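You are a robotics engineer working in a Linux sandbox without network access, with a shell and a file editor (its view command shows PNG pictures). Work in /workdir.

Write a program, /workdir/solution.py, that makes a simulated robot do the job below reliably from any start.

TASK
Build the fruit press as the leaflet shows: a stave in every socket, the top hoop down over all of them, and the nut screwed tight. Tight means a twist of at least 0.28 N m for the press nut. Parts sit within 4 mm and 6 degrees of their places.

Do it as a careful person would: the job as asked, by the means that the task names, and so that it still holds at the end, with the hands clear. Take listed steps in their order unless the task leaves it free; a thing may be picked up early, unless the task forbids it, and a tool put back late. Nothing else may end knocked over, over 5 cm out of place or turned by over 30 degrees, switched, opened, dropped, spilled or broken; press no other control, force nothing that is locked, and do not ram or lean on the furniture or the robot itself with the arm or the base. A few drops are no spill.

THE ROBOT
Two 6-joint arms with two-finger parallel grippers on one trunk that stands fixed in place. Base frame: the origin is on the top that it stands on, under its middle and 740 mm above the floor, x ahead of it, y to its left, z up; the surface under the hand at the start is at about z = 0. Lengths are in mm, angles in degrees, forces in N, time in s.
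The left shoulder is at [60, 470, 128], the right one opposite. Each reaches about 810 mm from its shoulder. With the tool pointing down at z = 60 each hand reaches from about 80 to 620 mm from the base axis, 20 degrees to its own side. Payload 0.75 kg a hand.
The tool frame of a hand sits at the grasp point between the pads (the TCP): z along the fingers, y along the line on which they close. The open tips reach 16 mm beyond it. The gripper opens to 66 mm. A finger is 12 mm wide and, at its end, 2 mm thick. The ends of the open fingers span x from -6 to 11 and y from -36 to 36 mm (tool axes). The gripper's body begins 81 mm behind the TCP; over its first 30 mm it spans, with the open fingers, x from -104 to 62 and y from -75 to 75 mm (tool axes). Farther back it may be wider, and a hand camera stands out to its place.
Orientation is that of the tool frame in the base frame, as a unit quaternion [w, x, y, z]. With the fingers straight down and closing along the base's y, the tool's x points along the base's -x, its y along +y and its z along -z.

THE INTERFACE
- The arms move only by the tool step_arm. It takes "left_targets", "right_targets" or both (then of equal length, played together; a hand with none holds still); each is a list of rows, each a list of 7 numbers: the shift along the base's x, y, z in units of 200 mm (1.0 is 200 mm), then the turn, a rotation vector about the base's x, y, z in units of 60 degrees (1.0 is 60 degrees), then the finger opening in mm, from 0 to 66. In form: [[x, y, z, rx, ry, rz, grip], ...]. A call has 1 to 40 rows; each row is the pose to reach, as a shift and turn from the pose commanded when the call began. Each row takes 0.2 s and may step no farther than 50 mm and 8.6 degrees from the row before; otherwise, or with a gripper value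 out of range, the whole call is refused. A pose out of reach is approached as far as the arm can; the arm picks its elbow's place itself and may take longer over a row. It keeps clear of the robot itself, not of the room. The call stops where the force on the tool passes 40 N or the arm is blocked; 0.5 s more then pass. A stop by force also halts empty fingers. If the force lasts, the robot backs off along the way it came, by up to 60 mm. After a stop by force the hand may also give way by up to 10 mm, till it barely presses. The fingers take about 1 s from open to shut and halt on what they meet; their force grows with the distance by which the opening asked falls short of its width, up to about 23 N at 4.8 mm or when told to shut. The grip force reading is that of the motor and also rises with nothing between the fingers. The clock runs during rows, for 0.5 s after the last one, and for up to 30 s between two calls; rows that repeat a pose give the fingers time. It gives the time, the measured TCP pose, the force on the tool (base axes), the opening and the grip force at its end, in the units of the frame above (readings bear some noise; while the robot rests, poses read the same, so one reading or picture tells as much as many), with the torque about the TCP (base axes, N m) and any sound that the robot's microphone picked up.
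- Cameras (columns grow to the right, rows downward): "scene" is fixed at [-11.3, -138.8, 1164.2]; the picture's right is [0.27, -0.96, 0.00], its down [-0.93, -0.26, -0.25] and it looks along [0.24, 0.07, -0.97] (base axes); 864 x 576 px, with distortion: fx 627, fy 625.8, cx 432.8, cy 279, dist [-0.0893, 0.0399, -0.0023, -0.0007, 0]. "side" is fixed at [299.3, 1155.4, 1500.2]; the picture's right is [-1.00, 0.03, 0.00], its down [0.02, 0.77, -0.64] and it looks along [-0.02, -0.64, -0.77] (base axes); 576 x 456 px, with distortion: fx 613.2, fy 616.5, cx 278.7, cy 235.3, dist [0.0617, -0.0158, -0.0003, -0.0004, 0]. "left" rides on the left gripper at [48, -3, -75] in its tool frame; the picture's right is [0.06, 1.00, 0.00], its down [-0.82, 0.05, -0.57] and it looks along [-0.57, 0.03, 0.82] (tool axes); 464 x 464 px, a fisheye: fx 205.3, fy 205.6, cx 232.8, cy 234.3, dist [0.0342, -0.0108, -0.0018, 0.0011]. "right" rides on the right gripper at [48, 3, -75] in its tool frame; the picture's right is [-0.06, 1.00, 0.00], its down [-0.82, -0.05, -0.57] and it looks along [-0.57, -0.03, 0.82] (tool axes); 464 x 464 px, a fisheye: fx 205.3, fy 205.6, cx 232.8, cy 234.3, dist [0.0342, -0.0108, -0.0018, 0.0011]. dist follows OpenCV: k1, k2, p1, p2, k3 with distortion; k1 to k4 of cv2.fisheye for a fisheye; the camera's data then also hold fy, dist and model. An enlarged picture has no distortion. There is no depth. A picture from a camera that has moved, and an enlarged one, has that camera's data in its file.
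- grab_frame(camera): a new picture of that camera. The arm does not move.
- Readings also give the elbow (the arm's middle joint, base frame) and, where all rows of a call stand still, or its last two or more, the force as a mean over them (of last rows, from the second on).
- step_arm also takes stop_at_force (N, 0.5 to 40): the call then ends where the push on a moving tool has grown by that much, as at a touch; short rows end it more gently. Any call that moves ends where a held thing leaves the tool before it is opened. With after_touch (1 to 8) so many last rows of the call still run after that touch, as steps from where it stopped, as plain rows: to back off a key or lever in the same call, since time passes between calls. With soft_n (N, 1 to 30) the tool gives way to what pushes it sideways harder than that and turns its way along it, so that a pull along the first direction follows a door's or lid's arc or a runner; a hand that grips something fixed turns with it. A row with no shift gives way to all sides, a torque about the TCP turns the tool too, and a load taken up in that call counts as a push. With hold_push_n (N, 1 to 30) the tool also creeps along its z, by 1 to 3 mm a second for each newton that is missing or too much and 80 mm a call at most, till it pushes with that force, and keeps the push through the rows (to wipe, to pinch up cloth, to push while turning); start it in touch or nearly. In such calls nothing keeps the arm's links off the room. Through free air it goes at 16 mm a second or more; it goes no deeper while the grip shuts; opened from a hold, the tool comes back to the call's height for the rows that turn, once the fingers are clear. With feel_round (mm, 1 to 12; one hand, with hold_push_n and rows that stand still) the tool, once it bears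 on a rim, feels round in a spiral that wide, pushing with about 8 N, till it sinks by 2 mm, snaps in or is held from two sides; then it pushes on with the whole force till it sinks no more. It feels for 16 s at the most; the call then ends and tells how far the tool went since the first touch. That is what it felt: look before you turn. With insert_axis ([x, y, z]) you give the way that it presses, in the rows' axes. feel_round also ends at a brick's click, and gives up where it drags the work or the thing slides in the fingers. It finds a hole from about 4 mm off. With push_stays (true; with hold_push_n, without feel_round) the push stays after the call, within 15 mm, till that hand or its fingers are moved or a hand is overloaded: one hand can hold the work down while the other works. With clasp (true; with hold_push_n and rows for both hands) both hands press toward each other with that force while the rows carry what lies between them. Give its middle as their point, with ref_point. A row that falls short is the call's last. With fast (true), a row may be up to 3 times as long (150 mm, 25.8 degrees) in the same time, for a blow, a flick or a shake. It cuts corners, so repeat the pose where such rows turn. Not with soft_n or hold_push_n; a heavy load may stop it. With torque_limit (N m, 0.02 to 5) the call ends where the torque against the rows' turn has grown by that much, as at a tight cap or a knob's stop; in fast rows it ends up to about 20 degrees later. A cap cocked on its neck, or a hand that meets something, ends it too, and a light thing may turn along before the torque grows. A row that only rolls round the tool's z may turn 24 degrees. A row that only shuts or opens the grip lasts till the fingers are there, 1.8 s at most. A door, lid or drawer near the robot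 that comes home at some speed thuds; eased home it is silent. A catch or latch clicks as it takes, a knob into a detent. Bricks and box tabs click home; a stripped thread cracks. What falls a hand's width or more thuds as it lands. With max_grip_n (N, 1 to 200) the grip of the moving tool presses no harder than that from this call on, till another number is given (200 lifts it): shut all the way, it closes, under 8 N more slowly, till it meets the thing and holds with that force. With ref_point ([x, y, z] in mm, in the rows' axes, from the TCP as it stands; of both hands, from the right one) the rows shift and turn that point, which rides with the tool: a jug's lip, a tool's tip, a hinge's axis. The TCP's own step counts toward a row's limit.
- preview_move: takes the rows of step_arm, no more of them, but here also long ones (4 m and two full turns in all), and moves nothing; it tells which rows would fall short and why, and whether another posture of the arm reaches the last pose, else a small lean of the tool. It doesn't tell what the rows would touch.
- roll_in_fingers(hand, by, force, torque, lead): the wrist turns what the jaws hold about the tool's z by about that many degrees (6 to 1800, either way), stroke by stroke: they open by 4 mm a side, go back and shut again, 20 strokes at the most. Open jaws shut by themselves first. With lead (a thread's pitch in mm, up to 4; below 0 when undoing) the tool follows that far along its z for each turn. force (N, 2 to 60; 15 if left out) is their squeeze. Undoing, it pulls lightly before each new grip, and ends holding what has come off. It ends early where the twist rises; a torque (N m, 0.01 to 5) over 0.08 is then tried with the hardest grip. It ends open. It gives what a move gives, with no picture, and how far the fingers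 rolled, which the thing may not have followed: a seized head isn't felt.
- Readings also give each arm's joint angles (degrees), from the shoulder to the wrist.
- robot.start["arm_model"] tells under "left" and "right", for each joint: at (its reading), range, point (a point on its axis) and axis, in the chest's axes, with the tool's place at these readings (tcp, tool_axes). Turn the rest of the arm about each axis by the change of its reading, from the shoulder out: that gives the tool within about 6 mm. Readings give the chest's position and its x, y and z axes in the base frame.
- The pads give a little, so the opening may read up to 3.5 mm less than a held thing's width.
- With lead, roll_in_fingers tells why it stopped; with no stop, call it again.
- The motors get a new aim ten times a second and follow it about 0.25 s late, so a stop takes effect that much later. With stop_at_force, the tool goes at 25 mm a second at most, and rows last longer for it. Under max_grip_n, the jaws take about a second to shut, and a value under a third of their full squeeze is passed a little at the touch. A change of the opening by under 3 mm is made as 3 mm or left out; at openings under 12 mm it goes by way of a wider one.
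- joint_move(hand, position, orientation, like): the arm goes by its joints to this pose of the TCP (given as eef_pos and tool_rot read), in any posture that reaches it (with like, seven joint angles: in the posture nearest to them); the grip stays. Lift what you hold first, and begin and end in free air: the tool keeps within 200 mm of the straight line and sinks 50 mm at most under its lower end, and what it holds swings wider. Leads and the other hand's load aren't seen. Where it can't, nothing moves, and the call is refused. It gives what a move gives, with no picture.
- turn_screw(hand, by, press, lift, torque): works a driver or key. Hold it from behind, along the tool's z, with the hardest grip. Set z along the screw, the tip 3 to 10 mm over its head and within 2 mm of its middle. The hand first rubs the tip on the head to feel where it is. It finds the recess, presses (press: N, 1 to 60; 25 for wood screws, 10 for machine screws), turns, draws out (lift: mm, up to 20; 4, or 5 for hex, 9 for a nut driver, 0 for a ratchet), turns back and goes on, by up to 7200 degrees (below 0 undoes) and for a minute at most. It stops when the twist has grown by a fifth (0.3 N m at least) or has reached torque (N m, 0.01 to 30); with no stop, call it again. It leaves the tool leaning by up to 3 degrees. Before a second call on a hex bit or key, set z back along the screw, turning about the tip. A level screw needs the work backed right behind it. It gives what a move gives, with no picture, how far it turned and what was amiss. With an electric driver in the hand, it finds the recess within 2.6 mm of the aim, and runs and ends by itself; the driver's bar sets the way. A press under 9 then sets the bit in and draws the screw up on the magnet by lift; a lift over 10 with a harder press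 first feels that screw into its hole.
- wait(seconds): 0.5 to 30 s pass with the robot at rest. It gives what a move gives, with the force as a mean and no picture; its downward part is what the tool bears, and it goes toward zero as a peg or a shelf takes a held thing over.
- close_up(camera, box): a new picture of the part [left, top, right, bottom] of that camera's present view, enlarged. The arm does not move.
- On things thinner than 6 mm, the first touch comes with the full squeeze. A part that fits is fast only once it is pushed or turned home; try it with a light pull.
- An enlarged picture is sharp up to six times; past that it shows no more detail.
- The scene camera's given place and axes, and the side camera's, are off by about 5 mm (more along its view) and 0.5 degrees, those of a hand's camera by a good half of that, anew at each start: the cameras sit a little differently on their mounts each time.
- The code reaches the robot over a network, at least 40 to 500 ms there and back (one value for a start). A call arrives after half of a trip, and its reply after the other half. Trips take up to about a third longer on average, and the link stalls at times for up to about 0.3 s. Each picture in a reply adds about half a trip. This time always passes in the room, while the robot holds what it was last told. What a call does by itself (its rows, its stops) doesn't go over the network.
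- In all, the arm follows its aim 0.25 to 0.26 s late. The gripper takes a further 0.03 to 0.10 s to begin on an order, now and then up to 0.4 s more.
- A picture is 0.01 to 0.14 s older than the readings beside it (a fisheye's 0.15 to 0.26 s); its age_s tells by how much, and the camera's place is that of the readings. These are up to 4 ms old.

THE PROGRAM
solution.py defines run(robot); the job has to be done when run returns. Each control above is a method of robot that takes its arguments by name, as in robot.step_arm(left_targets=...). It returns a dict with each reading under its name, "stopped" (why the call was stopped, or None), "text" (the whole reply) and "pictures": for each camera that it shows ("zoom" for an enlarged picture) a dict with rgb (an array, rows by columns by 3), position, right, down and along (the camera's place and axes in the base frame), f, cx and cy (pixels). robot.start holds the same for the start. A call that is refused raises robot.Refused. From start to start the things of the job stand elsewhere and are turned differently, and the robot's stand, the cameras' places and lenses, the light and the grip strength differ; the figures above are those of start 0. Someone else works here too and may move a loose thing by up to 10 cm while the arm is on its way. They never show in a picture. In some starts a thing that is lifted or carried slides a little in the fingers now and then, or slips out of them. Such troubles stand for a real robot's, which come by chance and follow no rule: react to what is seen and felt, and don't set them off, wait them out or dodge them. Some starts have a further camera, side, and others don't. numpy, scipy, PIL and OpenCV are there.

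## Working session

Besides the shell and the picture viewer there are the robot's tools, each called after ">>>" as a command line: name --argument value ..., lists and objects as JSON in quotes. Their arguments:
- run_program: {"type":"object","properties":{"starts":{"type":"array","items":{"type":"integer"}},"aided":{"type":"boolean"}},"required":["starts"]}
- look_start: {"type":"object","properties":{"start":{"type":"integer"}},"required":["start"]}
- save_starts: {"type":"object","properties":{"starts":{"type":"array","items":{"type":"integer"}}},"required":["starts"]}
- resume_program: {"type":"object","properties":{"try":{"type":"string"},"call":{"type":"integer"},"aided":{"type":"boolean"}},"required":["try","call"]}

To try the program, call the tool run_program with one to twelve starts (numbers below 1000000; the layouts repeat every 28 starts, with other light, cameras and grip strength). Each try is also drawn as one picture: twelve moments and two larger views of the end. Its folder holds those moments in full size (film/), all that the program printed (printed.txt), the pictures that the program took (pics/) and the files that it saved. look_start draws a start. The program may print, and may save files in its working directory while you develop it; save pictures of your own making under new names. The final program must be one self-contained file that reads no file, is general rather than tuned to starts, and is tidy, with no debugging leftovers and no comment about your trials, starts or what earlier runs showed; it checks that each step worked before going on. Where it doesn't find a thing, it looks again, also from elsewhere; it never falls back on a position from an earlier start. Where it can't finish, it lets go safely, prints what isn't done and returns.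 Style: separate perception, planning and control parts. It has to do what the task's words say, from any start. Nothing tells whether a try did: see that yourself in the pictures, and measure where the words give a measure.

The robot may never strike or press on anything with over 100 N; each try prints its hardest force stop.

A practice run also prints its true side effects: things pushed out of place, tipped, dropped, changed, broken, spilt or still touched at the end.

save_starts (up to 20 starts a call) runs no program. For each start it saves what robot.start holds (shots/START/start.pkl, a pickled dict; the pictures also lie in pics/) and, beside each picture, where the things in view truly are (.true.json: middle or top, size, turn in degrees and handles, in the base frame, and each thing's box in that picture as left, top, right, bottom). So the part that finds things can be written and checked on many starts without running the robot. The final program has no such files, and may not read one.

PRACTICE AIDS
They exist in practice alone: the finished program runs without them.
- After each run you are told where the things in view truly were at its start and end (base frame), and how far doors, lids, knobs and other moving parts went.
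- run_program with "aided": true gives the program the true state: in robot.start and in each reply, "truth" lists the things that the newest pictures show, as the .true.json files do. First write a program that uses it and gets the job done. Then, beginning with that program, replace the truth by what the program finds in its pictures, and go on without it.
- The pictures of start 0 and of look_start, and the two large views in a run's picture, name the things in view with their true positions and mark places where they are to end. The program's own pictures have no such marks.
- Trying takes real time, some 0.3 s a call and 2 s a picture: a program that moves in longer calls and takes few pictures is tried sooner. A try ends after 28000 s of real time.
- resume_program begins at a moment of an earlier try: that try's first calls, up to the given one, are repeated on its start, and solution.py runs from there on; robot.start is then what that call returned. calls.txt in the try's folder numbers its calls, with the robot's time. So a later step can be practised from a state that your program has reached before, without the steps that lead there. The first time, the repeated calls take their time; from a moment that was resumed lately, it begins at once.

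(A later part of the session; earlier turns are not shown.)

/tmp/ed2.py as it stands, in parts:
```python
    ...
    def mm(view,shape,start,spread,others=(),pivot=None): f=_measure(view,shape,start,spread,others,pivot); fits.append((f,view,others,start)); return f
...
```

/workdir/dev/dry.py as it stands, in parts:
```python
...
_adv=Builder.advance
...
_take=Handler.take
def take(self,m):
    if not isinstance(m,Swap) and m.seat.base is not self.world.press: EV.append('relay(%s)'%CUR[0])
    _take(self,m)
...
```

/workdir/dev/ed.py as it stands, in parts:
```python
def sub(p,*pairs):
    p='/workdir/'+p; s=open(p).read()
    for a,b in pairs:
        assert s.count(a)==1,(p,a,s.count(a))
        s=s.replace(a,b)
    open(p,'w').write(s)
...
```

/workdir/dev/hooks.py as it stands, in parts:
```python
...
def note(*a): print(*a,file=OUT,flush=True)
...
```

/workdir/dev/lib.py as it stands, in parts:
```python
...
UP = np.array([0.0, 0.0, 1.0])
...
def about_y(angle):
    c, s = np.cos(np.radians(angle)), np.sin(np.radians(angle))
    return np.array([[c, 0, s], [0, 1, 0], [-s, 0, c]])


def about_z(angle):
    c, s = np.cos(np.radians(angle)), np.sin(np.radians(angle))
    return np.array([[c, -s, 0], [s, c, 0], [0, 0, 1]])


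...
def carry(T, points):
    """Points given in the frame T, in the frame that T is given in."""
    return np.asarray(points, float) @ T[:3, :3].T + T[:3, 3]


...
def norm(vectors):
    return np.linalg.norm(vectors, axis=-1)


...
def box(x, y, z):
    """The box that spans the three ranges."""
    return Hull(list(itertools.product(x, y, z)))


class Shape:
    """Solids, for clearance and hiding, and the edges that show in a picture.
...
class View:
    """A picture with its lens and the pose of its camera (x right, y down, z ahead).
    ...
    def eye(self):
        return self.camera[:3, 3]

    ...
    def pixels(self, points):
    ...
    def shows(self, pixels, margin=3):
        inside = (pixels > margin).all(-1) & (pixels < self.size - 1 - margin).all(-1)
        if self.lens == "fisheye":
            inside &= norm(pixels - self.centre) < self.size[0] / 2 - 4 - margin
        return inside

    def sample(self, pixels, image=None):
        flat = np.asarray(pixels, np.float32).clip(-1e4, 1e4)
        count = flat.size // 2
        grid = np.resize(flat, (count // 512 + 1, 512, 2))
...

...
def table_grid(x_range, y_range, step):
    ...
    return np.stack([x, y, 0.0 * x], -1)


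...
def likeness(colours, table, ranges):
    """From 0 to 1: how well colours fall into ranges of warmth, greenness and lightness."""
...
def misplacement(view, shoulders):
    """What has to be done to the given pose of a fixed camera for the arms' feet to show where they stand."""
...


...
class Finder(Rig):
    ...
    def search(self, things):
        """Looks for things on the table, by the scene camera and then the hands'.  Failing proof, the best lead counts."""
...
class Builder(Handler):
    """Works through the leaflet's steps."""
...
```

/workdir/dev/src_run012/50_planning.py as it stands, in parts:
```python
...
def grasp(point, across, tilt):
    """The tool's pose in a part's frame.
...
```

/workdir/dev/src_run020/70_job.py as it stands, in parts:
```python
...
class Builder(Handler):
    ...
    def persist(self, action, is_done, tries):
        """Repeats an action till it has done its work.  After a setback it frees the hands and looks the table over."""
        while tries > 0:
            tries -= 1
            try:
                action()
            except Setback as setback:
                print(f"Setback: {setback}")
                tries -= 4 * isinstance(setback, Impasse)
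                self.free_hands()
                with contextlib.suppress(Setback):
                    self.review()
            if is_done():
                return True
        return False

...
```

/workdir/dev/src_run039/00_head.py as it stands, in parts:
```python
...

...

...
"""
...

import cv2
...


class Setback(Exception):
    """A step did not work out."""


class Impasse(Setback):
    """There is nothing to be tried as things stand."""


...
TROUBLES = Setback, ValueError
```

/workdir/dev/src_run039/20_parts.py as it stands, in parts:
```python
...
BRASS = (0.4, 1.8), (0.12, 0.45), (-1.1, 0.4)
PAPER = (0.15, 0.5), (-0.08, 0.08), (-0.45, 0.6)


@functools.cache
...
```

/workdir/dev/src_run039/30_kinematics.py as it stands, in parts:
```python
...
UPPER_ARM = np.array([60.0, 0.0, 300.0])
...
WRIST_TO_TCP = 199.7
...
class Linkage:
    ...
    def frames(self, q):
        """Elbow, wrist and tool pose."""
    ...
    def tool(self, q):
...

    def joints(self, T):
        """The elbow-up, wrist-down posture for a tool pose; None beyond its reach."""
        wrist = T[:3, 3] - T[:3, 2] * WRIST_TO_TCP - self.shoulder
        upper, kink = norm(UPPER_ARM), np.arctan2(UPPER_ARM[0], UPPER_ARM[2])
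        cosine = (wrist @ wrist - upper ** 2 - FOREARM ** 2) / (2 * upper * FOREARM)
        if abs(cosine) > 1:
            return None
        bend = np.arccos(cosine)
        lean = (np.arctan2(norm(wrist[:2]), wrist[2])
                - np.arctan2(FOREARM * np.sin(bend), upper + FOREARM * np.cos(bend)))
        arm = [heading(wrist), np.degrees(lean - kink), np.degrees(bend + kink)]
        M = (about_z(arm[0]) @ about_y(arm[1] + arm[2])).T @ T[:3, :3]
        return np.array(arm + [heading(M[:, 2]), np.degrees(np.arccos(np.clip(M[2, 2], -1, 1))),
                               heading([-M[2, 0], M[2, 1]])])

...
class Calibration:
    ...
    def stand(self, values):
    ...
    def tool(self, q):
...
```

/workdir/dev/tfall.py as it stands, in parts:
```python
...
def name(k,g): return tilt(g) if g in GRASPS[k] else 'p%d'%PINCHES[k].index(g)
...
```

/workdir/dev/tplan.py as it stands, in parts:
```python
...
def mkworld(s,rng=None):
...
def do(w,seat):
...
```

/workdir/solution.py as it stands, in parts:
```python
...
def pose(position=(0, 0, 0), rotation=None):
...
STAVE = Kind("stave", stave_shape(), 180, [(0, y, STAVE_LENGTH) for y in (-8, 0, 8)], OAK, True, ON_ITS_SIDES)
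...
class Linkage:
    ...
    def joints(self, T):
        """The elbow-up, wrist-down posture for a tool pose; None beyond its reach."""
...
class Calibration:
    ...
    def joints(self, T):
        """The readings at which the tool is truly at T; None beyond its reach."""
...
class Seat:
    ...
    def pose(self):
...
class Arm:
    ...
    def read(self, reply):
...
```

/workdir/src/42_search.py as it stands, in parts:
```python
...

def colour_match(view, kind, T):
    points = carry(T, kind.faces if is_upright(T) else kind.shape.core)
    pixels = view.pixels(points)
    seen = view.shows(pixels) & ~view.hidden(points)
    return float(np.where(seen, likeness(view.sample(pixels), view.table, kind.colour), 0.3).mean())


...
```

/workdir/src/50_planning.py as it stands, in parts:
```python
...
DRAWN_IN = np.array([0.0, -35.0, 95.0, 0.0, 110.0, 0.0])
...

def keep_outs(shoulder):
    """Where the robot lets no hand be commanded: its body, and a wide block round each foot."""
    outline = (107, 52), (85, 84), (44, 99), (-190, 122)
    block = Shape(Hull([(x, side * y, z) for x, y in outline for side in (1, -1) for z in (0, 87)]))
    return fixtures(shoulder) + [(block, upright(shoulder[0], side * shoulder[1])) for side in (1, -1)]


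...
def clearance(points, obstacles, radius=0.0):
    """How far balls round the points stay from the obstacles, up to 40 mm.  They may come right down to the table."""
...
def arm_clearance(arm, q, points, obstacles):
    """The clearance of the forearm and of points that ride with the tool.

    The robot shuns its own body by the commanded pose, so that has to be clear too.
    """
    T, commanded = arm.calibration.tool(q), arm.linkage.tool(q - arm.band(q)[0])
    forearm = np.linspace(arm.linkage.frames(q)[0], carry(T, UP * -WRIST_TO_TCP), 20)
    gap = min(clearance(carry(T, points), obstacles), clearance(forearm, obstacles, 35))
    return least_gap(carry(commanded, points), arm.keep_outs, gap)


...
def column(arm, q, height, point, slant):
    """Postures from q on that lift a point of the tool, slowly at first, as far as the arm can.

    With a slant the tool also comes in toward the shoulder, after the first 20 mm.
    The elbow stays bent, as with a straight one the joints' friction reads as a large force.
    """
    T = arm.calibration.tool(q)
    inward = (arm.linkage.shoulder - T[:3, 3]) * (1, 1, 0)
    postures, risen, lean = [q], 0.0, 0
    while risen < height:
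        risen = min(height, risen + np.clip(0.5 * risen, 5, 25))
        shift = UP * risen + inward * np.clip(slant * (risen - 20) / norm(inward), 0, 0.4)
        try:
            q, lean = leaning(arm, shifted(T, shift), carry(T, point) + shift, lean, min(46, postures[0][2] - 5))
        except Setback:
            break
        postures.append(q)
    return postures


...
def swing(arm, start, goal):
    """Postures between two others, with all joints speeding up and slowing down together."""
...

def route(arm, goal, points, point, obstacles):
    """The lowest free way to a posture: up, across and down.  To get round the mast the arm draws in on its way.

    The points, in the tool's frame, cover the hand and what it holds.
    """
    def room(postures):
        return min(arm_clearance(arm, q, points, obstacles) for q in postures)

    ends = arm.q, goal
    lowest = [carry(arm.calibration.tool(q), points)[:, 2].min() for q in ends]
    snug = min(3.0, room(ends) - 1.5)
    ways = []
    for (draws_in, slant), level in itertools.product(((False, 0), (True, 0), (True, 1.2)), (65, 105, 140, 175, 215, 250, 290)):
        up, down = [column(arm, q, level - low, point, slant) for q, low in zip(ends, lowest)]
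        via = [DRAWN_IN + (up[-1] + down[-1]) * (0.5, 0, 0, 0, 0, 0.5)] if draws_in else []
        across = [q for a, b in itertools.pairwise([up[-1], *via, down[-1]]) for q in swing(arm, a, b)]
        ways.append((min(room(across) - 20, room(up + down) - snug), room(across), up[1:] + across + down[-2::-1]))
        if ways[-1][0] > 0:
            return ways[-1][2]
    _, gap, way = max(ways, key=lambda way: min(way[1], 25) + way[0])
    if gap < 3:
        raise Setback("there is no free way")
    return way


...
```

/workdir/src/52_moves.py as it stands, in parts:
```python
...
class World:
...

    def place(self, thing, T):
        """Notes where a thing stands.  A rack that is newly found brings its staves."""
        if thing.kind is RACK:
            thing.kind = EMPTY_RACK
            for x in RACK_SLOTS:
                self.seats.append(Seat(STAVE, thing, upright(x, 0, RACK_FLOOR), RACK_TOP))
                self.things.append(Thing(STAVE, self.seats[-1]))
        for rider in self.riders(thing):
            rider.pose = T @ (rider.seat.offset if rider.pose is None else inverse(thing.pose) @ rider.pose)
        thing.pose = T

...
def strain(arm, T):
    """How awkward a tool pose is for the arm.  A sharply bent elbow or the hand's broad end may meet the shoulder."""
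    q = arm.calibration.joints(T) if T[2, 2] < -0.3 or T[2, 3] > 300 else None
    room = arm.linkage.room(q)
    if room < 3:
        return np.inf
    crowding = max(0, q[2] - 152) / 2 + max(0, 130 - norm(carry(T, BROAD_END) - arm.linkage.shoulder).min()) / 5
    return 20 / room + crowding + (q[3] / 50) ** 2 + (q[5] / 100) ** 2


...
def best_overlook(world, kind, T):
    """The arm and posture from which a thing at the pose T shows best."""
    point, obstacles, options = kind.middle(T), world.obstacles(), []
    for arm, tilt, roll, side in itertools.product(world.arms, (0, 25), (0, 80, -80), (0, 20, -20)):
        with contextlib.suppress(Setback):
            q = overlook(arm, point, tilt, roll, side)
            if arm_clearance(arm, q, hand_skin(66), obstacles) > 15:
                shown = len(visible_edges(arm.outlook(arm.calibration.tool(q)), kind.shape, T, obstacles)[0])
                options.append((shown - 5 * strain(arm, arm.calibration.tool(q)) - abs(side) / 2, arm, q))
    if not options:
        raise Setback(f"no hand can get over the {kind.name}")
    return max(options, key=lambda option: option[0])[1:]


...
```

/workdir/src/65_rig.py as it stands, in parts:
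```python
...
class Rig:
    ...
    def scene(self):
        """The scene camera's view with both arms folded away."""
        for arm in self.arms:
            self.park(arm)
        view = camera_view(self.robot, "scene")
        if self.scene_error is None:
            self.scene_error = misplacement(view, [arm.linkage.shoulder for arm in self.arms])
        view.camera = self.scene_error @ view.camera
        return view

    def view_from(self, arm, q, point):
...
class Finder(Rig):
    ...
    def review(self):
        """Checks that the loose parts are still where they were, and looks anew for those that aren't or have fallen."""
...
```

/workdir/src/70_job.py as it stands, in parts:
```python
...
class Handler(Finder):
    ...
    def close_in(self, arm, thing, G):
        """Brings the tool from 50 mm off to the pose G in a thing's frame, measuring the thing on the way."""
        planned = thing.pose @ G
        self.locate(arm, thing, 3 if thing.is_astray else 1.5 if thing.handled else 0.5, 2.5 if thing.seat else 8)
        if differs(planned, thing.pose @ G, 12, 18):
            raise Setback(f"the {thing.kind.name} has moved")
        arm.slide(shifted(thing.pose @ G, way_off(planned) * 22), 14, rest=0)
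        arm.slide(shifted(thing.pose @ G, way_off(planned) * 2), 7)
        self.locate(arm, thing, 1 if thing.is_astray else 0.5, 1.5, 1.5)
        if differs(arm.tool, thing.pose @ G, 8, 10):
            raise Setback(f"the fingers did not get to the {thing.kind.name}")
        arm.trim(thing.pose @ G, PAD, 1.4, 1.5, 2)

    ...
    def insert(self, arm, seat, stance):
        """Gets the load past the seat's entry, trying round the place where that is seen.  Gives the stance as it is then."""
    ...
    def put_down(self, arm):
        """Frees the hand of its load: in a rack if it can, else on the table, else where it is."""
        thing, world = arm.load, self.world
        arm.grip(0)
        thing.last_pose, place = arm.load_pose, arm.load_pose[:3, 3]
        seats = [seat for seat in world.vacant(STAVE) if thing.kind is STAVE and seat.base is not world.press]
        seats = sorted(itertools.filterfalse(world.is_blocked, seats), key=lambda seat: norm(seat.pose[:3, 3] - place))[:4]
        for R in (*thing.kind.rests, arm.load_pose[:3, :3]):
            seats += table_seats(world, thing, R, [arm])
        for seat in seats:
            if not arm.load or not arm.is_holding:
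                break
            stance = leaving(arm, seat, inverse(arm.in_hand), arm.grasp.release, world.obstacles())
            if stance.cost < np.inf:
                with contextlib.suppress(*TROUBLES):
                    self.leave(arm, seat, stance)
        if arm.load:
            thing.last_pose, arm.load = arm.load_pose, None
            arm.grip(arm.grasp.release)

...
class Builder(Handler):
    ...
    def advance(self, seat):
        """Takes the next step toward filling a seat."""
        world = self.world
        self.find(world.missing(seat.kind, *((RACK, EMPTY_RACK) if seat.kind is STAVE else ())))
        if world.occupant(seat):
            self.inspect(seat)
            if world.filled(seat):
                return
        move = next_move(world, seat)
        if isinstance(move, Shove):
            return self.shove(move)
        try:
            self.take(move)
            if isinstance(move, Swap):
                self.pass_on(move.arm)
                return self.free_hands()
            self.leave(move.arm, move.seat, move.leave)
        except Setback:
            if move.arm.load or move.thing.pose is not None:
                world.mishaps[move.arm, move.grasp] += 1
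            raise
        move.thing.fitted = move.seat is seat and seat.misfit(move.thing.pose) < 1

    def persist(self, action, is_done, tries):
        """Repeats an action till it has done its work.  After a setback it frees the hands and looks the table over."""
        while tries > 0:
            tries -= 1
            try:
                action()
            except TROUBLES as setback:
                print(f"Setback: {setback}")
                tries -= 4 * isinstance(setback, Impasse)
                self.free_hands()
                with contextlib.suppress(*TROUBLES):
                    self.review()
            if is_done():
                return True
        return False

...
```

```bash
cd /workdir; cat dev/tplan.py; echo -----; cat dev/dry.py | head -80; cat dev/ed.py
```

```text
from fitgeo import *; import pickle,json,glob,time
OUT={**pickle.load(open('/tmp/find_0.pkl','rb'))[2],**pickle.load(open('/tmp/find_14.pkl','rb'))[2]}
class FA:
    keep_outs=keep_outs(np.array([60,470,128.]))
    def band(s,q): return np.zeros(6),np.zeros(6)
    def __init__(s,hand,y,rng=None):
        s.hand=hand; s.linkage=Linkage([60,y,128]); s.calibration=Calibration(s.linkage,np.eye(4))
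        if rng is not None: s.calibration.values[:6]+=rng.normal(size=6)*1.7
def mkworld(s,rng=None):
    tr=json.load(open(glob.glob('/workdir/shots/%d/pics/*scene*.true.json'%(s%28))[0]))['things']; s%=28
    w=World([FA('left',470,rng),FA('right',-470,rng)]); st=[t for t in tr if t['name']=='oak stave']; rk=[st[2],st[7]]
    for th in list(w.things):
        k=th.kind; m=[t for t in tr if t['name']==k.name]
        if k is RACK: t=rk.pop()
        elif m: t=m[0]; tr.remove(t)
        else:
            T=pickle.load(open('/workdir/dev/leaflets.pkl','rb'))[s] if k is LEAFLET else flat(OUT[s,k.name][0][1]); w.place(th,upright(*T[:2,3]) if k is PRESS else T); continue
        w.place(th,upright(*t['centre'][:2],0,t['yaw']))
    return w
def tilt(g): G=g.tool; return '%s%d'%('w' if g.width==28 and g.gape<50 else '',round(np.sign(-G[2,0])*np.degrees(np.arccos(-G[2,2]))))
def do(w,seat):
    line=''
    for k in range(4):
        try: m=next_move(w,seat)
        except Setback as e: return line+' FAIL'
        if isinstance(m,Shove): line+=' SHOVE %s %s:%.0f'%(m.arm.hand[0],m.shift.round(),m.gape); m.thing.pose=shifted(m.thing.pose,m.shift-12*unit(m.shift)); continue
        if isinstance(m,Swap): return line+' SWAP'
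        line+=' %s%s:%.0f'%(m.arm.hand[0].upper(),tilt(m.grasp),m.cost)+('d%d'%m.leave.drop if m.leave.drop else ''); m.thing.pose=m.leave.pose; m.thing.seat=m.seat
        if m.seat is seat: m.thing.fitted=True; return line
    return line+' LOOP'
if __name__=='__main__':
  for s in map(int,sys.argv[1:]):
    w=mkworld(s,np.random.default_rng(s) if s>=28 else None); line='%2d'%s; t0=time.time()
    for step in w.steps:
        line+=' |'+step[0].kind.name.split()[-1][:2]; left=list(step)
        while left:
            seat=hardest(w,left); left.remove(seat); line+=do(w,seat)+(',' if left else '')
    print(line,'%.0fs'%(time.time()-t0),flush=True)
-----
"""Kinematic dry run of the whole control flow: dry.py STARTS (>=100: one or two loose things moved)"""
from st import *
import tplan, traceback, copy
REAL=fixtures(np.array([60,470,128.])); REAL[1]=limb(UP*80,np.array([-180,0,680]),21)
def follow(self,path,free=True,rest=1):
    b=B[0]; w=b.world
    if len(path)>12:
        pts=hand_skin(self.width)
        if self.load: pts=np.r_[pts,carry(self.in_hand,part_skin(self.load.kind))]
        other=w.other(self); obs=w.obstacles()+arm_solids(other,other.q,other.width)
        if 'go' in [f.name for f in traceback.extract_stack()[-2:]]:
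            g=[arm_clearance(self,q,pts,obs) for q in path]
            room=min(self.linkage.room(q) for q in path)
            if min(g[3:-3])<3 and min(g[3:-3])<min(g[0],g[-1])-1.6: EV.append('tight%.0f(%s)'%(min(g[3:-3]),CUR[0]))
            if room<0: EV.append('room%.0f(%s)'%(room,CUR[0]))
    nom=min(clearance(carry(self.linkage.tool(q-self.band(q)[0]),hand_skin(self.width))+UP*0,[]) *0+min(S.gap(carry(inverse(U)@self.linkage.tool(q-self.band(q)[0]),hand_skin(self.width))).min() for S,U in REAL) for q in path[::2])
    if nom<2: EV.append('BODY%.0f(%s)'%(nom,CUR[0]))
    self.q=np.array(path[-1]); self.command=self.q.copy()
Arm.follow=follow
Arm.fall_in_step=lambda s:None
def grip(self,o): self.opening=o; self.width=o if o or not self.grasp or SH[0] else self.grasp.width
Arm.grip=grip
Arm.trim=lambda s,*a,**k:None
def _sl(s,a):
    p=unveiling(a,s.world.standing())
    if p: z=a.load_pose[2,3]; a.q=p[-1]; EV.append("up%.0f(%s)"%(a.load_pose[2,3]-z,CUR[0][:5]))
Rig.see_load=_sl
Rig.locate=lambda s,*a,**k:None
Rig.see_press=lambda s,a:True
Rig.see_fingers=lambda s,a:None
Builder.survey=lambda s:None
SH=[0]; CUR=['']; EV=[]; B=[None]
_sh=Handler.shove
def shove(self,m):
    T=m.thing.pose; SH[0]=1; EV.append('SHOVE%d(%s)'%(m.gape,CUR[0]))
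    try: _sh(self,m)
    finally: SH[0]=0
    m.thing.pose=shifted(T,m.shift-(0 if m.gape else 12)*unit(m.shift))
    for a in self.arms: self.park(a)
Handler.shove=shove
def find(self,things):
    for t in things: t.pose=t.last_pose
Finder.find=find
Finder.review=lambda s:[s.park(a) for a in s.arms]
def tighten(self):
    nut=self.world.occupant(self.world.steps[-1][0]); arm=self.nearest(nut.pose[:3,3]); self.travel(arm,spanner(arm,nut.pose,42)); self.is_tight=True
Builder.tighten=tighten
_adv=Builder.advance
def advance(self,seat): CUR[0]=seat.kind.name; _adv(self,seat)
Builder.advance=advance
_take=Handler.take
def take(self,m):
    if not isinstance(m,Swap) and m.seat.base is not self.world.press: EV.append('relay(%s)'%CUR[0])
    _take(self,m)
Handler.take=take
_rel=Handler.release
lib.print=lambda *a:EV.append('<%s|%s>'%(' '.join(map(str,a)),CUR[0]))
def displace(w,rng):
    for k in range(200):
        th=rng.choice([t for t in w.known() if t.kind in GRASPS and not t.seat]); T=th.pose
        U=upright(*(T[:2,3]+circle(rng.uniform(40,100),0,36)[rng.integers(36),:2]),0,yaw_of(T)+rng.uniform(-40,40))
        if not all(lo<v<hi for v,(lo,hi) in zip(U[:2,3],((0,620),(-560,560)))): continue
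        if clearance(carry(U,part_skin(th.kind))+UP*12,w.obstacles(th))>12:
            th.pose=U; return '%s->%s'%(th.kind.name,U[:2,3].round())
for s in map(int,sys.argv[1:]):
    b=state('025_start34/state_388.pkl'); B[0]=b; EV.clear(); t0=time.time(); rng=np.random.default_rng(s)
    w=tplan.mkworld(s); w.arms=b.arms; b.world=w; note=''
    for a in b.arms:
        a.q=PARKED.copy(); a.width=66; a.load=None; a.calibration.values[:6]=rng.normal(size=6)*1.7; a.calibration.local=np.eye(4)
    if s>=100: note=[displace(w,rng) for k in range(3)]
    try:
        for a in b.arms:
            for tilt, roll, side in ((15, 0, 0), (20, 80, 12), (35, -10, 0), (15, -80, -12)):
                CUR[0]='cal'; b.travel(a, overlook(a, carry(w.press.pose, (0, 0, 50)), tilt, roll, side))
        b.build()
    except Setback as e: EV.append('STOP %s'%e)
    b.withdraw()
    print(s,s%28,note,'OK' if not b.undone() else 'FAIL '+str(b.undone()[:1]),' '.join(EV)[:700],'%.0fs'%(time.time()-t0),flush=True)
def sub(p,*pairs):
    p='/workdir/'+p; s=open(p).read()
    for a,b in pairs:
        assert s.count(a)==1,(p,a,s.count(a))
        s=s.replace(a,b)
    open(p,'w').write(s)
def cut(p,a,b,new):
    p='/workdir/'+p; s=open(p).read(); i=s.index(a); j=s.index(b,i) if b else len(s); open(p,'w').write(s[:i]+new+s[j:])
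```

```bash
cd /workdir; cp -r src dev/src_run042; cp solution.py dev/solution_run042.py; cd dev; python3 - <<'E'
s=open('dry.py').read()
s=s.replace("    self.q=np.array(path[-1]); self.command","""    if self.hand=='right':
        g=min(CUR[1]-470+82-((300*np.sin(np.radians(-q[1]))+30)*np.sin(np.radians(q[0]))+35*abs(np.cos(np.radians(q[0])))) for q in path)
        if g<12: EV.append('WALL%.0f(%s,%s)'%(g,CUR[0],traceback.extract_stack()[-2].name))
    self.q=np.array(path[-1]); self.command""")
s=s.replace("CUR=['']","CUR=['',0]; EDGE=[645,645,695,695,695,795,595,695,745,795,745,695,695,595,645,745,545,745,645,645,695,645,645,745,545,645,745,645]")
s=s.replace("    if s>=100: note=","""    CUR[1]=EDGE[s%28]
    if hasattr(w,'place_wall'): w.place_wall(-CUR[1])
    if os.environ.get('NOSTAVES'):
        for t,seat in zip([t for t in w.things if t.kind is STAVE],w.steps[2]+w.steps[3]): t.seat=seat; t.pose=seat.pose; t.fitted=True
    if s>=100: note=""")
s=s.replace("    _take(self,m)","    q=m.arm.calibration.joints(m.take.pose@m.grasp.tool)\n    if q[1]>46 and q[2]<60: EV.append('far%d/%d(%s)'%(q[1],q[2],CUR[0]))\n    _take(self,m)")
open('dry.py','w').write(s)
E
export OMP_NUM_THREADS=1 PYTHONPATH=/workdir/dev:$PYTHONPATH; ls /tmp/find_0.pkl; time NOSTAVES=1 timeout 560 python3 dry.py 16 24 6 13 0 1 14 18 19 21 22 25 27
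```

```text
/tmp/find_0.pkl
16 16  FAIL ['a lower hoop is not fitted'] SHOVE0(lower hoop) SHOVE0(lower hoop) SHOVE0(lower hoop) SHOVE0(lower hoop) SHOVE0(lower hoop) SHOVE0(lower hoop) SHOVE0(lower hoop) SHOVE0(lower hoop) SHOVE0(lower hoop) SHOVE0(lower hoop) SHOVE0(lower hoop) SHOVE0(lower hoop) SHOVE0(lower hoop) SHOVE0(lower hoop) STOP the lower hoop could not be fitted 353s
24 24  FAIL ['a lower hoop is not fitted'] SHOVE0(lower hoop) SHOVE0(lower hoop) SHOVE0(lower hoop) SHOVE0(lower hoop) <Setback: no arm can bring a lower hoop to its place|lower hoop> <Setback: no arm can bring a lower hoop to its place|lower hoop> STOP the lower hoop could not be fitted 145s
real	9m20.013s
user	9m19.574s
sys	0m0.159s
```

```bash
cd /workdir/dev; python3 - <<'E'
s=open('dry.py').read()
s=s.replace("""    if os.environ.get('NOSTAVES'):
        for t,seat in zip([t for t in w.things if t.kind is STAVE],w.steps[2]+w.steps[3]): t.seat=seat; t.pose=seat.pose; t.fitted=True
""","")
s=s.replace("for s in map(int,sys.argv[1:]):","""if os.environ.get('NOSTAVES'):
    _fill=Builder.fill; lib.hardest=lambda w,seats:seats[0]
    def fill(self,seat):
        if seat.kind is not STAVE: return _fill(self,seat)
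        t=next(t for t in self.world.things if t.kind is STAVE and not t.fitted); t.seat=seat; t.pose=seat.pose; t.fitted=True
    Builder.fill=fill
for s in map(int,sys.argv[1:]):""")
open('dry.py','w').write(s)
E
export OMP_NUM_THREADS=1 PYTHONPATH=/workdir/dev:$PYTHONPATH; time NOSTAVES=1 timeout 330 python3 dry.py 16 24 6 13 0 1 14 18 19 21 22 25 27
```

```text
16 16  OK far51/52(top hoop) relay(press plate) far50/46(press block) 68s
real	5m30.013s
user	5m29.274s
sys	0m0.147s
```

```bash
cd /workdir/dev; ps aux --sort=-%cpu | head -4 | cut -c1-150; cat > /tmp/t.py <<'E'
from st import *
import tplan
for s in (16,24,6,13):
    w=tplan.mkworld(s)
    print(s,[(t.kind.name.split()[-1],*t.pose[:2,3].round().astype(int).tolist()) for t in w.things if t.kind is not STAVE])
E
export OMP_NUM_THREADS=1 PYTHONPATH=/workdir/dev:$PYTHONPATH; python3 /tmp/t.py; grep -h "MOVE\|SHOVE" ../runs/036_start108/log.txt ../runs/029_start52/log.txt | grep -v stave | cut -c1-150
```

```text
USER       PID %CPU %MEM    VSZ   RSS TTY      STAT START   TIME COMMAND
root         1  0.3  0.3  69324 15308 ?        S<Ll Dec30   7:08 /process_api --firecracker-init --addr 0.0.0.0:2024 --max-ws-buffer-size 32768 --bloc
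root     15374  0.2  0.0      0     0 ?        I    09:23   0:03 [kdamond.0]
16 [('press', 310, 149), ('rack', 327, 416), ('rack', 421, 308), ('leaflet', 542, -119), ('hoop', 59, -234), ('hoop', 442, 601), ('plate', 427, -242), ('disc', 241, -60), ('block', 358, -122), ('block', 94, -42), ('nut', 91, 316), ('washer', 175, 244)]
24 [('press', 310, 136), ('rack', 382, 388), ('rack', 373, 283), ('leaflet', 539, -196), ('hoop', 394, -270), ('hoop', 406, 633), ('plate', 445, 6), ('disc', 244, -84), ('block', 131, 89), ('block', 157, -215), ('nut', 185, 661), ('washer', 177, 435)]
6 [('press', 319, 86), ('rack', 310, 335), ('rack', 243, 242), ('leaflet', 490, -269), ('hoop', 312, -254), ('hoop', 454, 479), ('plate', 382, -55), ('disc', 221, -60), ('block', 10, -89), ('block', 69, -247), ('nut', 286, 544), ('washer', 507, 323)]
13 [('press', 308, 87), ('rack', 302, 378), ('rack', 322, 227), ('leaflet', 476, -282), ('hoop', 272, -311), ('hoop', 520, 517), ('plate', 524, 121), ('disc', 132, 70), ('block', 72, -204), ('block', 145, -67), ('nut', 50, 313), ('washer', 157, 186)]
MOVE strainer disc left grasp 2 cost 4.5 drop 66  from [243.8 -84.5   0. ] to [ 0. -0. 40.] (3.3s)
MOVE lower hoop left grasp 3 cost 5.9 drop 5  from [404.2 632.8   0. ] to [ 0. -0. 62.] (4.6s)
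MOVE top hoop right grasp 8 cost 5.9 drop 0  from [ 392.1 -269.7    0. ] to [  0.   -0.  134.5] (0.4s)
MOVE press plate left grasp 2 cost 5.1 drop 66  from [445.    6.1   0. ] to [ 0. -0. 55.] (5.7s)
MOVE press block left grasp 4 cost 3.1 drop 24  from [130.4  89.7   0. ] to [ 0. -0. 80.] (1.8s)
MOVE press block right grasp 4 cost 1.6 drop 0 RELAY from [ 156.  -215.9    0. ] to [-203.  -162.9    0. ] (4.1s)
MOVE press block left grasp 4 cost 2.0 drop 0  from [109.9 -30.3   2.6] to [  0.  -0. 119.] (0.4s)
MOVE washer left grasp 0 cost 7.1 drop 12  from [180.3 430.3   0. ] to [  0.  -0. 158.] (2.9s)
MOVE press nut left grasp 11 cost 1.7 drop 0  from [188.7 658.9   0. ] to [  0.  -0. 179.] (0.4s)
MOVE strainer disc left grasp 2 cost 4.5 drop 66  from [244.3 -85.3   0. ] to [ 0.  0. 40.] (3.1s)
MOVE lower hoop left grasp 3 cost 5.9 drop 5  from [404.9 632.5   0. ] to [ 0.  0. 62.] (4.5s)
MOVE top hoop right grasp 8 cost 5.9 drop 0  from [ 392.7 -270.3    0. ] to [  0.    0.  134.5] (0.4s)
MOVE top hoop right grasp 3 cost 5.9 drop 0  from [ 403.7 -181.1    3.6] to [  0.    0.  134.5] (0.4s)
MOVE top hoop left grasp 6 cost 1.2 drop 0  from [313.3 133.2 140.3] to [  0.    0.  134.5] (0.4s)
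MOVE top hoop left grasp 1 cost 1.2 drop 0  from [317.2 135.3 135.8] to [  0.    0.  134.5] (0.7s)
MOVE press plate left grasp 2 cost 5.2 drop 60  from [445.2   5.4   0. ] to [ 0.  0. 55.] (4.7s)
MOVE press block left grasp 4 cost 3.0 drop 18  from [130.8  88.9   0. ] to [ 0.  0. 80.] (1.1s)
MOVE press block right grasp 4 cost 1.6 drop 0 RELAY from [ 156.4 -216.6    0. ] to [-172.9 -161.6    0. ] (2.6s)
MOVE press block left grasp 5 cost 1.8 drop 0  from [139.8 -29.7   2. ] to [  0.   0. 119.] (0.3s)
MOVE washer left grasp 1 cost 5.5 drop 12  from [180.5 429.6   0. ] to [  0.   0. 158.] (1.7s)
MOVE washer left grasp 2 cost 1.9 drop 6  from [440.1 482.5   6.4] to [  0.   0. 158.] (0.4s)
MOVE press nut left grasp 8 cost 1.8 drop 0  from [209.  710.9   0. ] to [  0.   0. 179.] (0.3s)
MOVE press nut left grasp 3 cost 2.1 drop 0  from [199.5 670.3   7.9] to [  0.   0. 179.] (0.3s)
MOVE press nut left grasp 4 cost 2.3 drop 0  from [199.5 669.8   7.1] to [  0.   0. 179.] (0.3s)
MOVE press nut left grasp 11 cost 2.5 drop 0  from [179.5 651.2   0. ] to [  0.   0. 179.] (0.3s)
MOVE press nut left grasp 2 cost 3.6 drop 0  from [201.4 669.3   8.6] to [  0.   0. 179.] (0.4s)
MOVE press nut left grasp 8 cost 3.7 drop 0  from [201.5 670.2   7.9] to [  0.   0. 179.] (0.4s)
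```

```bash
cd /workdir/dev; cat > /tmp/t.py <<'E'
from st import *
import glob,json,re
from PIL import Image
def load(p):
    d=json.load(open(p[:-4]+'.json')); d['rgb']=np.array(Image.open(p).convert('RGB')); return View(d)
SH=[np.array([60,470,128.]),np.array([60,-470,128.])]
PLAIN=(-0.12,0.15),(-0.04,0.04),(-1.2,0.5)
EDGE=dict(zip(range(28),[645,645,695,695,695,795,595,695,745,795,745,695,695,595,645,745,545,745,645,645,695,645,645,745,545,645,745,645]))
def job(run):
    ps=[p for p in sorted(glob.glob(run+'/pics/*_scene.png')) if '000_' not in p]
    if not ps: return
    st=int(re.search(r'start(\d+)',run)[1]); L=st%28
    v=load(ps[0]); v.camera=misplacement(v,SH)@v.camera
    grid=table_grid((150,600),(-850,-535),5)[::-1]
    px=v.pixels(grid)
    like=(likeness(v.sample(px),v.table,PLAIN)*v.shows(px)).mean(1)
    out=[grid[np.cumsum(like-t).argmax(),0,1]+EDGE[L] for t in (0.2,0.25,0.3,0.4)]
    i=(EDGE[L]-540)//5
    return L,*out,like[:max(i-1,1)].min(),like[i+3:].max(),v.shows(px)[i].mean()
runs=[r for r in sorted(glob.glob('/workdir/runs/0[234]*')) if r.split('/')[-1][:3] in('020','021','025','029','030','035','036','039','042')]
res=[r for r in map(job,runs) if r]
print(' | '.join('L%d %d %d %d %d  %.2f %.2f %.1f'%r for r in sorted(res,key=lambda r:r[0])))
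E
export OMP_NUM_THREADS=1 PYTHONPATH=/workdir/dev:$PYTHONPATH; time python3 /tmp/t.py
```

```text
L0 -135 -120 -105 0  0.94 0.43 1.0 | L0 -5 -5 -5 -5  0.70 0.36 1.0 | L1 -75 -5 -5 0  0.92 0.43 1.0 | L1 -80 -5 -5 -5  0.96 0.30 1.0 | L2 -115 -105 -90 0  0.71 0.43 1.0 | L2 -155 -140 -125 0  0.70 0.44 1.0 | L2 -5 -5 -5 -5  0.56 0.22 1.0 | L3 0 0 0 0  0.62 0.29 1.0 | L3 -155 -155 -5 0  0.61 0.38 1.0 | L4 -135 0 0 0  0.75 0.37 1.0 | L4 -5 -5 0 0  0.85 0.28 1.0 | L5 0 0 0 0  0.64 0.21 1.0 | L5 -5 -5 -5 -5  0.61 0.25 1.0 | L6 -220 0 0 0  0.99 0.37 1.0 | L6 -130 -115 -5 -5  0.93 0.43 1.0 | L7 -5 -5 -5 -5  0.67 0.30 1.0 | L7 -140 -125 -75 -60  0.86 0.45 1.0 | L8 -70 -5 -5 -5  0.67 0.31 1.0 | L8 0 0 0 0  0.60 0.20 1.0 | L9 -5 -5 -5 -5  0.57 0.15 0.7 | L9 -5 -5 -5 -5  0.67 0.34 1.0 | L10 -5 0 0 0  0.71 0.20 1.0 | L10 -5 0 0 0  0.66 0.27 1.0 | L11 0 0 0 0  0.71 0.24 1.0 | L12 -85 -70 -50 5  0.66 0.39 1.0 | L13 -5 -5 -5 -5  0.71 0.18 0.7 | L13 -150 -95 0 0  0.92 0.41 1.0 | L14 -90 -80 0 0  0.70 0.39 1.0 | L14 -160 -105 -90 0  0.92 0.43 1.0 | L15 -105 -80 -40 0  0.62 0.35 1.0 | L15 -5 -5 -5 -5  0.69 0.34 1.0 | L16 0 0 0 5  0.42 0.03 0.4 | L16 -220 -5 -5 -5  1.00 0.34 1.0 | L17 -5 -5 0 0  0.44 0.27 1.0 | L17 -105 -105 -105 -80  0.51 0.50 1.0 | L17 0 0 0 0  0.46 0.35 1.0 | L18 -205 -195 0 0  0.95 0.39 1.0 | L18 -90 -70 0 0  0.88 0.36 1.0 | L19 -30 -20 -5 0  0.69 0.26 1.0 | L19 -135 -105 -70 -5  0.79 0.39 1.0 | L20 -75 -10 -10 -5  0.77 0.33 1.0 | L20 -5 -5 -5 -5  0.76 0.30 1.0 | L21 -95 -70 0 0  0.77 0.33 1.0 | L22 -160 -90 0 0  0.75 0.38 1.0 | L22 -150 0 0 0  0.78 0.30 1.0 | L23 -5 -5 -5 -5  0.73 0.27 1.0 | L23 -105 -5 -5 -5  0.72 0.34 1.0 | L24 -160 0 0 0  0.94 0.41 1.0 | L24 -210 -170 -140 0  0.94 0.42 1.0 | L24 -175 0 0 0  0.92 0.39 1.0 | L24 -150 0 0 0  0.98 0.34 1.0 | L25 -5 -5 -5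 -5  0.72 0.26 1.0 | L25 -5 -5 -5 -5  0.98 0.27 1.0 | L26 -5 -5 0 0  0.71 0.14 1.0 | L26 0 0 0 0  0.76 0.19 1.0 | L27 -145 -130 -105 -70  0.78 0.46 1.0 | L27 -10 -5 -5 -5  0.95 0.35 1.0
real	0m23.192s
user	0m21.012s
sys	0m1.758s
```

```bash
cd /workdir; python3 - <<'E'
import sys; sys.path.insert(0,'dev')
from ed import *
sub('src/00_head.py',('''class Impasse(Setback):''','''class Surprise(Setback):
    """A thing has been found elsewhere than the plan had it."""


class Impasse(Setback):'''))
sub('src/20_parts.py',('''PAPER = (0.15, 0.5), (-0.08, 0.08), (-0.45, 0.6)
''','''PAPER = (0.15, 0.5), (-0.08, 0.08), (-0.45, 0.6)
BARE_TABLE = (-0.12, 0.15), (-0.04, 0.04), (-1.2, 0.5)
'''))
sub('src/30_kinematics.py',('''    def joints(self, T):
        """The elbow-up''','''    def heel(self, q):
        """The upper arm's corner behind the elbow, which swings out backward as the hand comes in."""
        return self.shoulder + about_z(q[0]) @ about_y(q[1]) @ (UPPER_ARM * UP)

    def joints(self, T):
        """The elbow-up'''))
sub('src/42_search.py',('''def colour_match(view, kind, T):''','''def table_edge(view):
    """The y at which the table top ends on the right."""
    grid = table_grid((150, 600), (-850, -520), 5)
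    pixels = view.pixels(grid)
    bare, shown = likeness(view.sample(pixels), view.table, BARE_TABLE), view.shows(pixels)
    rises = (np.diff(bare, axis=0) * (shown[1:] & shown[:-1])).sum(1)
    return grid[1 + np.convolve(rises, (1, 2, 3, 2, 1), "same").argmax(), 0, 1]


def colour_match(view, kind, T):'''))
sub('src/50_planning.py',('''def keep_outs(shoulder):''','''def wall(edge):
    """The wall that runs along the table's right edge, a hand's width off it."""
    return Shape(box((-400, 900), (edge - 170, edge - 70), (0, 900))), np.eye(4)


def keep_outs(shoulder):'''),
('''    """The clearance of the forearm and of points that ride with the tool.
''','''    """The clearance of the arm's heel and forearm, and of points that ride with the tool.
'''),
('''    forearm = np.linspace(arm.linkage.frames(q)[0], carry(T, UP * -WRIST_TO_TCP), 20)
    gap = min(clearance(carry(T, points), obstacles), clearance(forearm, obstacles, 35))
''','''    links = np.r_[[arm.linkage.heel(q)], np.linspace(arm.linkage.frames(q)[0], carry(T, UP * -WRIST_TO_TCP), 20)]
    gap = min(clearance(carry(T, points), obstacles), clearance(links, obstacles, 35))
'''),
('''    With a slant the tool also comes in toward the shoulder, after the first 20 mm.
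''','''    With a slant the tool also comes in toward the shoulder after the first 20 mm, or goes out if it is near it.
'''),
('''    postures, risen, lean = [q], 0.0, 0
''','''    shares = min(0, 1 - 320 / norm(inward)), 0.4
    postures, risen, lean = [q], 0.0, 0
'''),
('''np.clip(slant * (risen - 20) / norm(inward), 0, 0.4)''','''np.clip(slant * max(risen - 20, 0) / norm(inward), *shares)'''),
('''def route(arm, goal, points, point, obstacles):
    """The lowest free way to a posture: up, across and down.  To get round the mast the arm draws in on its way.

''','''def straight(start, goal):
    return [start, goal]


def drawn_in(start, goal):
    """Postures that pass the mast with the hand near the shoulder."""
    return [start, DRAWN_IN + (start + goal) * (0.5, 0, 0, 0, 0, 0.5), goal]


def reaching(start, goal):
    """Postures that turn the waist while the upper arm leans back least, which keeps it off the wall."""
    folded, unfolded = sorted((start, goal), key=lambda q: q[1])
    return [start, np.r_[folded[0], unfolded[1:]], goal]


MANNERS = (straight, 0), (drawn_in, 0), (drawn_in, 1.2), (reaching, 0), (straight, -1.2), (reaching, -1.2)


def route(arm, goal, points, point, obstacles):
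    """The lowest free way to a posture: up, across and down, in the plainest manner that will do.

'''),
('''    for (draws_in, slant), level in itertools.product(((False, 0), (True, 0), (True, 1.2)), (65, 105, 140, 175, 215, 250, 290)):
''','''    for (manner, slant), level in itertools.product(MANNERS, (65, 105, 140, 175, 215, 250, 290)):
'''),
('''        via = [DRAWN_IN + (up[-1] + down[-1]) * (0.5, 0, 0, 0, 0, 0.5)] if draws_in else []
        across = [q for a, b in itertools.pairwise([up[-1], *via, down[-1]]) for q in swing(arm, a, b)]
''','''        across = [q for a, b in itertools.pairwise(manner(up[-1], down[-1])) for q in swing(arm, a, b)]
'''))
sub('src/52_moves.py',('''    def place(self, thing, T):
''','''    def place_wall(self, edge):
        self.fixed = self.fixed + [wall(edge)]

    def place(self, thing, T):
'''),
('''    """How awkward a tool pose is for the arm.  A sharply bent elbow or the hand's broad end may meet the shoulder."""
''','''    """How awkward a tool pose is for the arm.

    A sharply bent elbow or the hand's broad end may meet the shoulder.  Where
    the arm lies stretched out low, the joints' friction reads as a large force.
    """
'''),
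('''    return 20 / room + crowding + (q[3] / 50) ** 2''','''    stretch = max(0, q[1] - 48) * max(0, 60 - q[2]) / 12
    return 20 / room + crowding + stretch + (q[3] / 50) ** 2'''),
('''world.arms, (0, 25), (0, 80, -80)''','''world.arms, (0, 25, -12), (0, 80, -80)'''),
('''- abs(side) / 2, arm, q))''','''- abs(side) / 2 + min(tilt, 0), arm, q))'''))
sub('src/65_rig.py',('''        """The scene camera's view with both arms folded away."""''','''        """The scene camera's view with both arms folded away.  The first tells how the camera sits and where the wall is."""'''),
('''        if self.scene_error is None:
            self.scene_error = misplacement(view, [arm.linkage.shoulder for arm in self.arms])
        view.camera = self.scene_error @ view.camera
        return view
''','''        is_first = self.scene_error is None
        if is_first:
            self.scene_error = misplacement(view, [arm.linkage.shoulder for arm in self.arms])
        view.camera = self.scene_error @ view.camera
        if is_first:
            self.world.place_wall(table_edge(view))
        return view
'''))
sub('src/70_job.py',('''            raise Setback(f"the {thing.kind.name} has moved")''','''            raise Surprise(f"the {thing.kind.name} has moved")'''),
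('''        except Setback:
            if move.arm.load or move.thing.pose is not None:
''','''        except Setback as setback:
            if not isinstance(setback, Surprise) and (move.arm.load or move.thing.pose is not None):
'''),
('''        """Repeats an action till it has done its work.  After a setback it frees the hands and looks the table over."""
''','''        """Repeats an action till it has done its work.

        After a setback it frees the hands and looks the table over, unless a
        hand's camera has just seen from close by how things stand.
        """
'''),
('''                with contextlib.suppress(*TROUBLES):
                    self.review()
''','''                if not isinstance(setback, Surprise):
                    with contextlib.suppress(*TROUBLES):
                        self.review()
'''))
E
python3 dev/build.py; cd dev; python3 - <<'E'
s=open('dry.py').read()
s=s.replace("        if seat.kind is not STAVE: return _fill(self,seat)\n        t=next(t for t in self.world.things if t.kind is STAVE and not t.fitted);",
"        ts=[t for t in self.world.things if t.kind is seat.kind and not t.fitted]\n        if seat.kind is not STAVE and min(t.pose[1,3] for t in ts)<0: return _fill(self,seat)\n        t=ts[0];")
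s=s.replace("    _take(self,m)","    EV.append('%s:%s%.0f'%(CUR[0].split()[-1][:3],m.arm.hand[0].upper(),m.cost))\n    _take(self,m)")
s=s.replace("def advance(self,seat): CUR[0]=seat.kind.name; _adv(self,seat)","def advance(self,seat):\n    CUR[0]=seat.kind.name\n    if len(EV)>30: raise KeyError()\n    _adv(self,seat)")
s=s.replace("    except Setback as e: EV","    except (Setback,KeyError) as e: EV")
open('dry.py','w').write(s)
E
export OMP_NUM_THREADS=1 PYTHONPATH=/workdir/dev:$PYTHONPATH; time NOSTAVES=1 timeout 560 python3 dry.py 16 44 24 6 13 0 1 14 18 19 21 22 25 27
```

```text
16 16  OK dis:L4 hoo:R7 relay(press plate) pla:R1 pla:L4 blo:L3 blo:L6 53s
44 16  OK dis:L4 hoo:R7 WALL5(top hoop,go) relay(press plate) pla:R1 pla:L4 blo:L3 blo:L6 75s
24 24  OK dis:L4 hoo:R6 blo:L3 relay(press block) blo:R2 blo:L2 42s
6 6  OK dis:L4 hoo:R4 pla:R8 blo:R9 relay(press block) blo:R11 blo:L2 52s
13 13  OK hoo:R4 far47/59(press block) blo:L4 relay(press block) blo:R2 blo:L2 36s
0 0  OK dis:R6 hoo:R2 pla:L4 blo:L4 blo:R6 48s
1 1  OK dis:L5 hoo:R2 blo:R5 blo:R8 39s
14 14  OK dis:L4 hoo:R2 pla:R6 blo:R6 blo:R9 45s
18 18  OK hoo:R2 pla:R8 blo:R6 blo:R9 38s
19 19  OK dis:R6 hoo:R2 blo:L3 blo:R9 39s
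21 21  OK dis:L5 hoo:R2 pla:R6 blo:R6 blo:R9 45s
22 22  OK dis:R6 hoo:R2 pla:L4 blo:R9 38s
real	9m20.010s
user	9m19.389s
sys	0m0.138s
```

```bash
cd /workdir; md5sum solution.py; diff -r dev/src_run042 src | grep -c '^[<>]'; ls runs | tail -3
```

```text
55663c07f7becf1a1a81f08fa3ecac10  solution.py
99
042_start788403
042_start930485
042_start985955
```

```bash
cd /workdir; stat -c '%y %n' runs/042_*/printed.txt runs/041_*/printed.txt dev/solution_run039.py | sort | cut -c12-19,36-; for r in runs/042_*; do echo -n "$(tail -1 $r/calls.txt | cut -d' ' -f1-2) | "; done; echo; python3 -c "
import random; r=random.SystemRandom()
print([28*r.randrange(100,35000)+L for L in (16,1)],[r.randrange(1000,999999) for _ in range(6)])"; grep -c "hooks\|note(" solution.py
```

```text
07:18:22 dev/solution_run039.py
08:19:56 runs/041_start858195/printed.txt
08:43:30 runs/042_start252560/printed.txt
08:44:44 runs/042_start985955/printed.txt
08:44:46 runs/042_start523532/printed.txt
08:45:02 runs/042_start705950/printed.txt
08:45:06 runs/042_start501532/printed.txt
08:45:11 runs/042_start606845/printed.txt
08:45:43 runs/042_start435833/printed.txt
08:45:57 runs/042_start788403/printed.txt
08:45:59 runs/042_start232688/printed.txt
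08:47:18 runs/042_start930485/printed.txt
08:49:53 runs/042_start605201/printed.txt
08:52:28 runs/042_start377138/printed.txt
659 1320.8 | 602 1177.7 | 747 1619.3 | 659 1267.2 | 626 1289.0 | 527 1174.5 | 694 1463.3 | 587 1145.6 | 567 1305.0 | 626 1258.0 | 675 1320.4 | 605 1193.1 | 
[565000, 448421] [128861, 697293, 141410, 21504, 937670, 162718]
0
```

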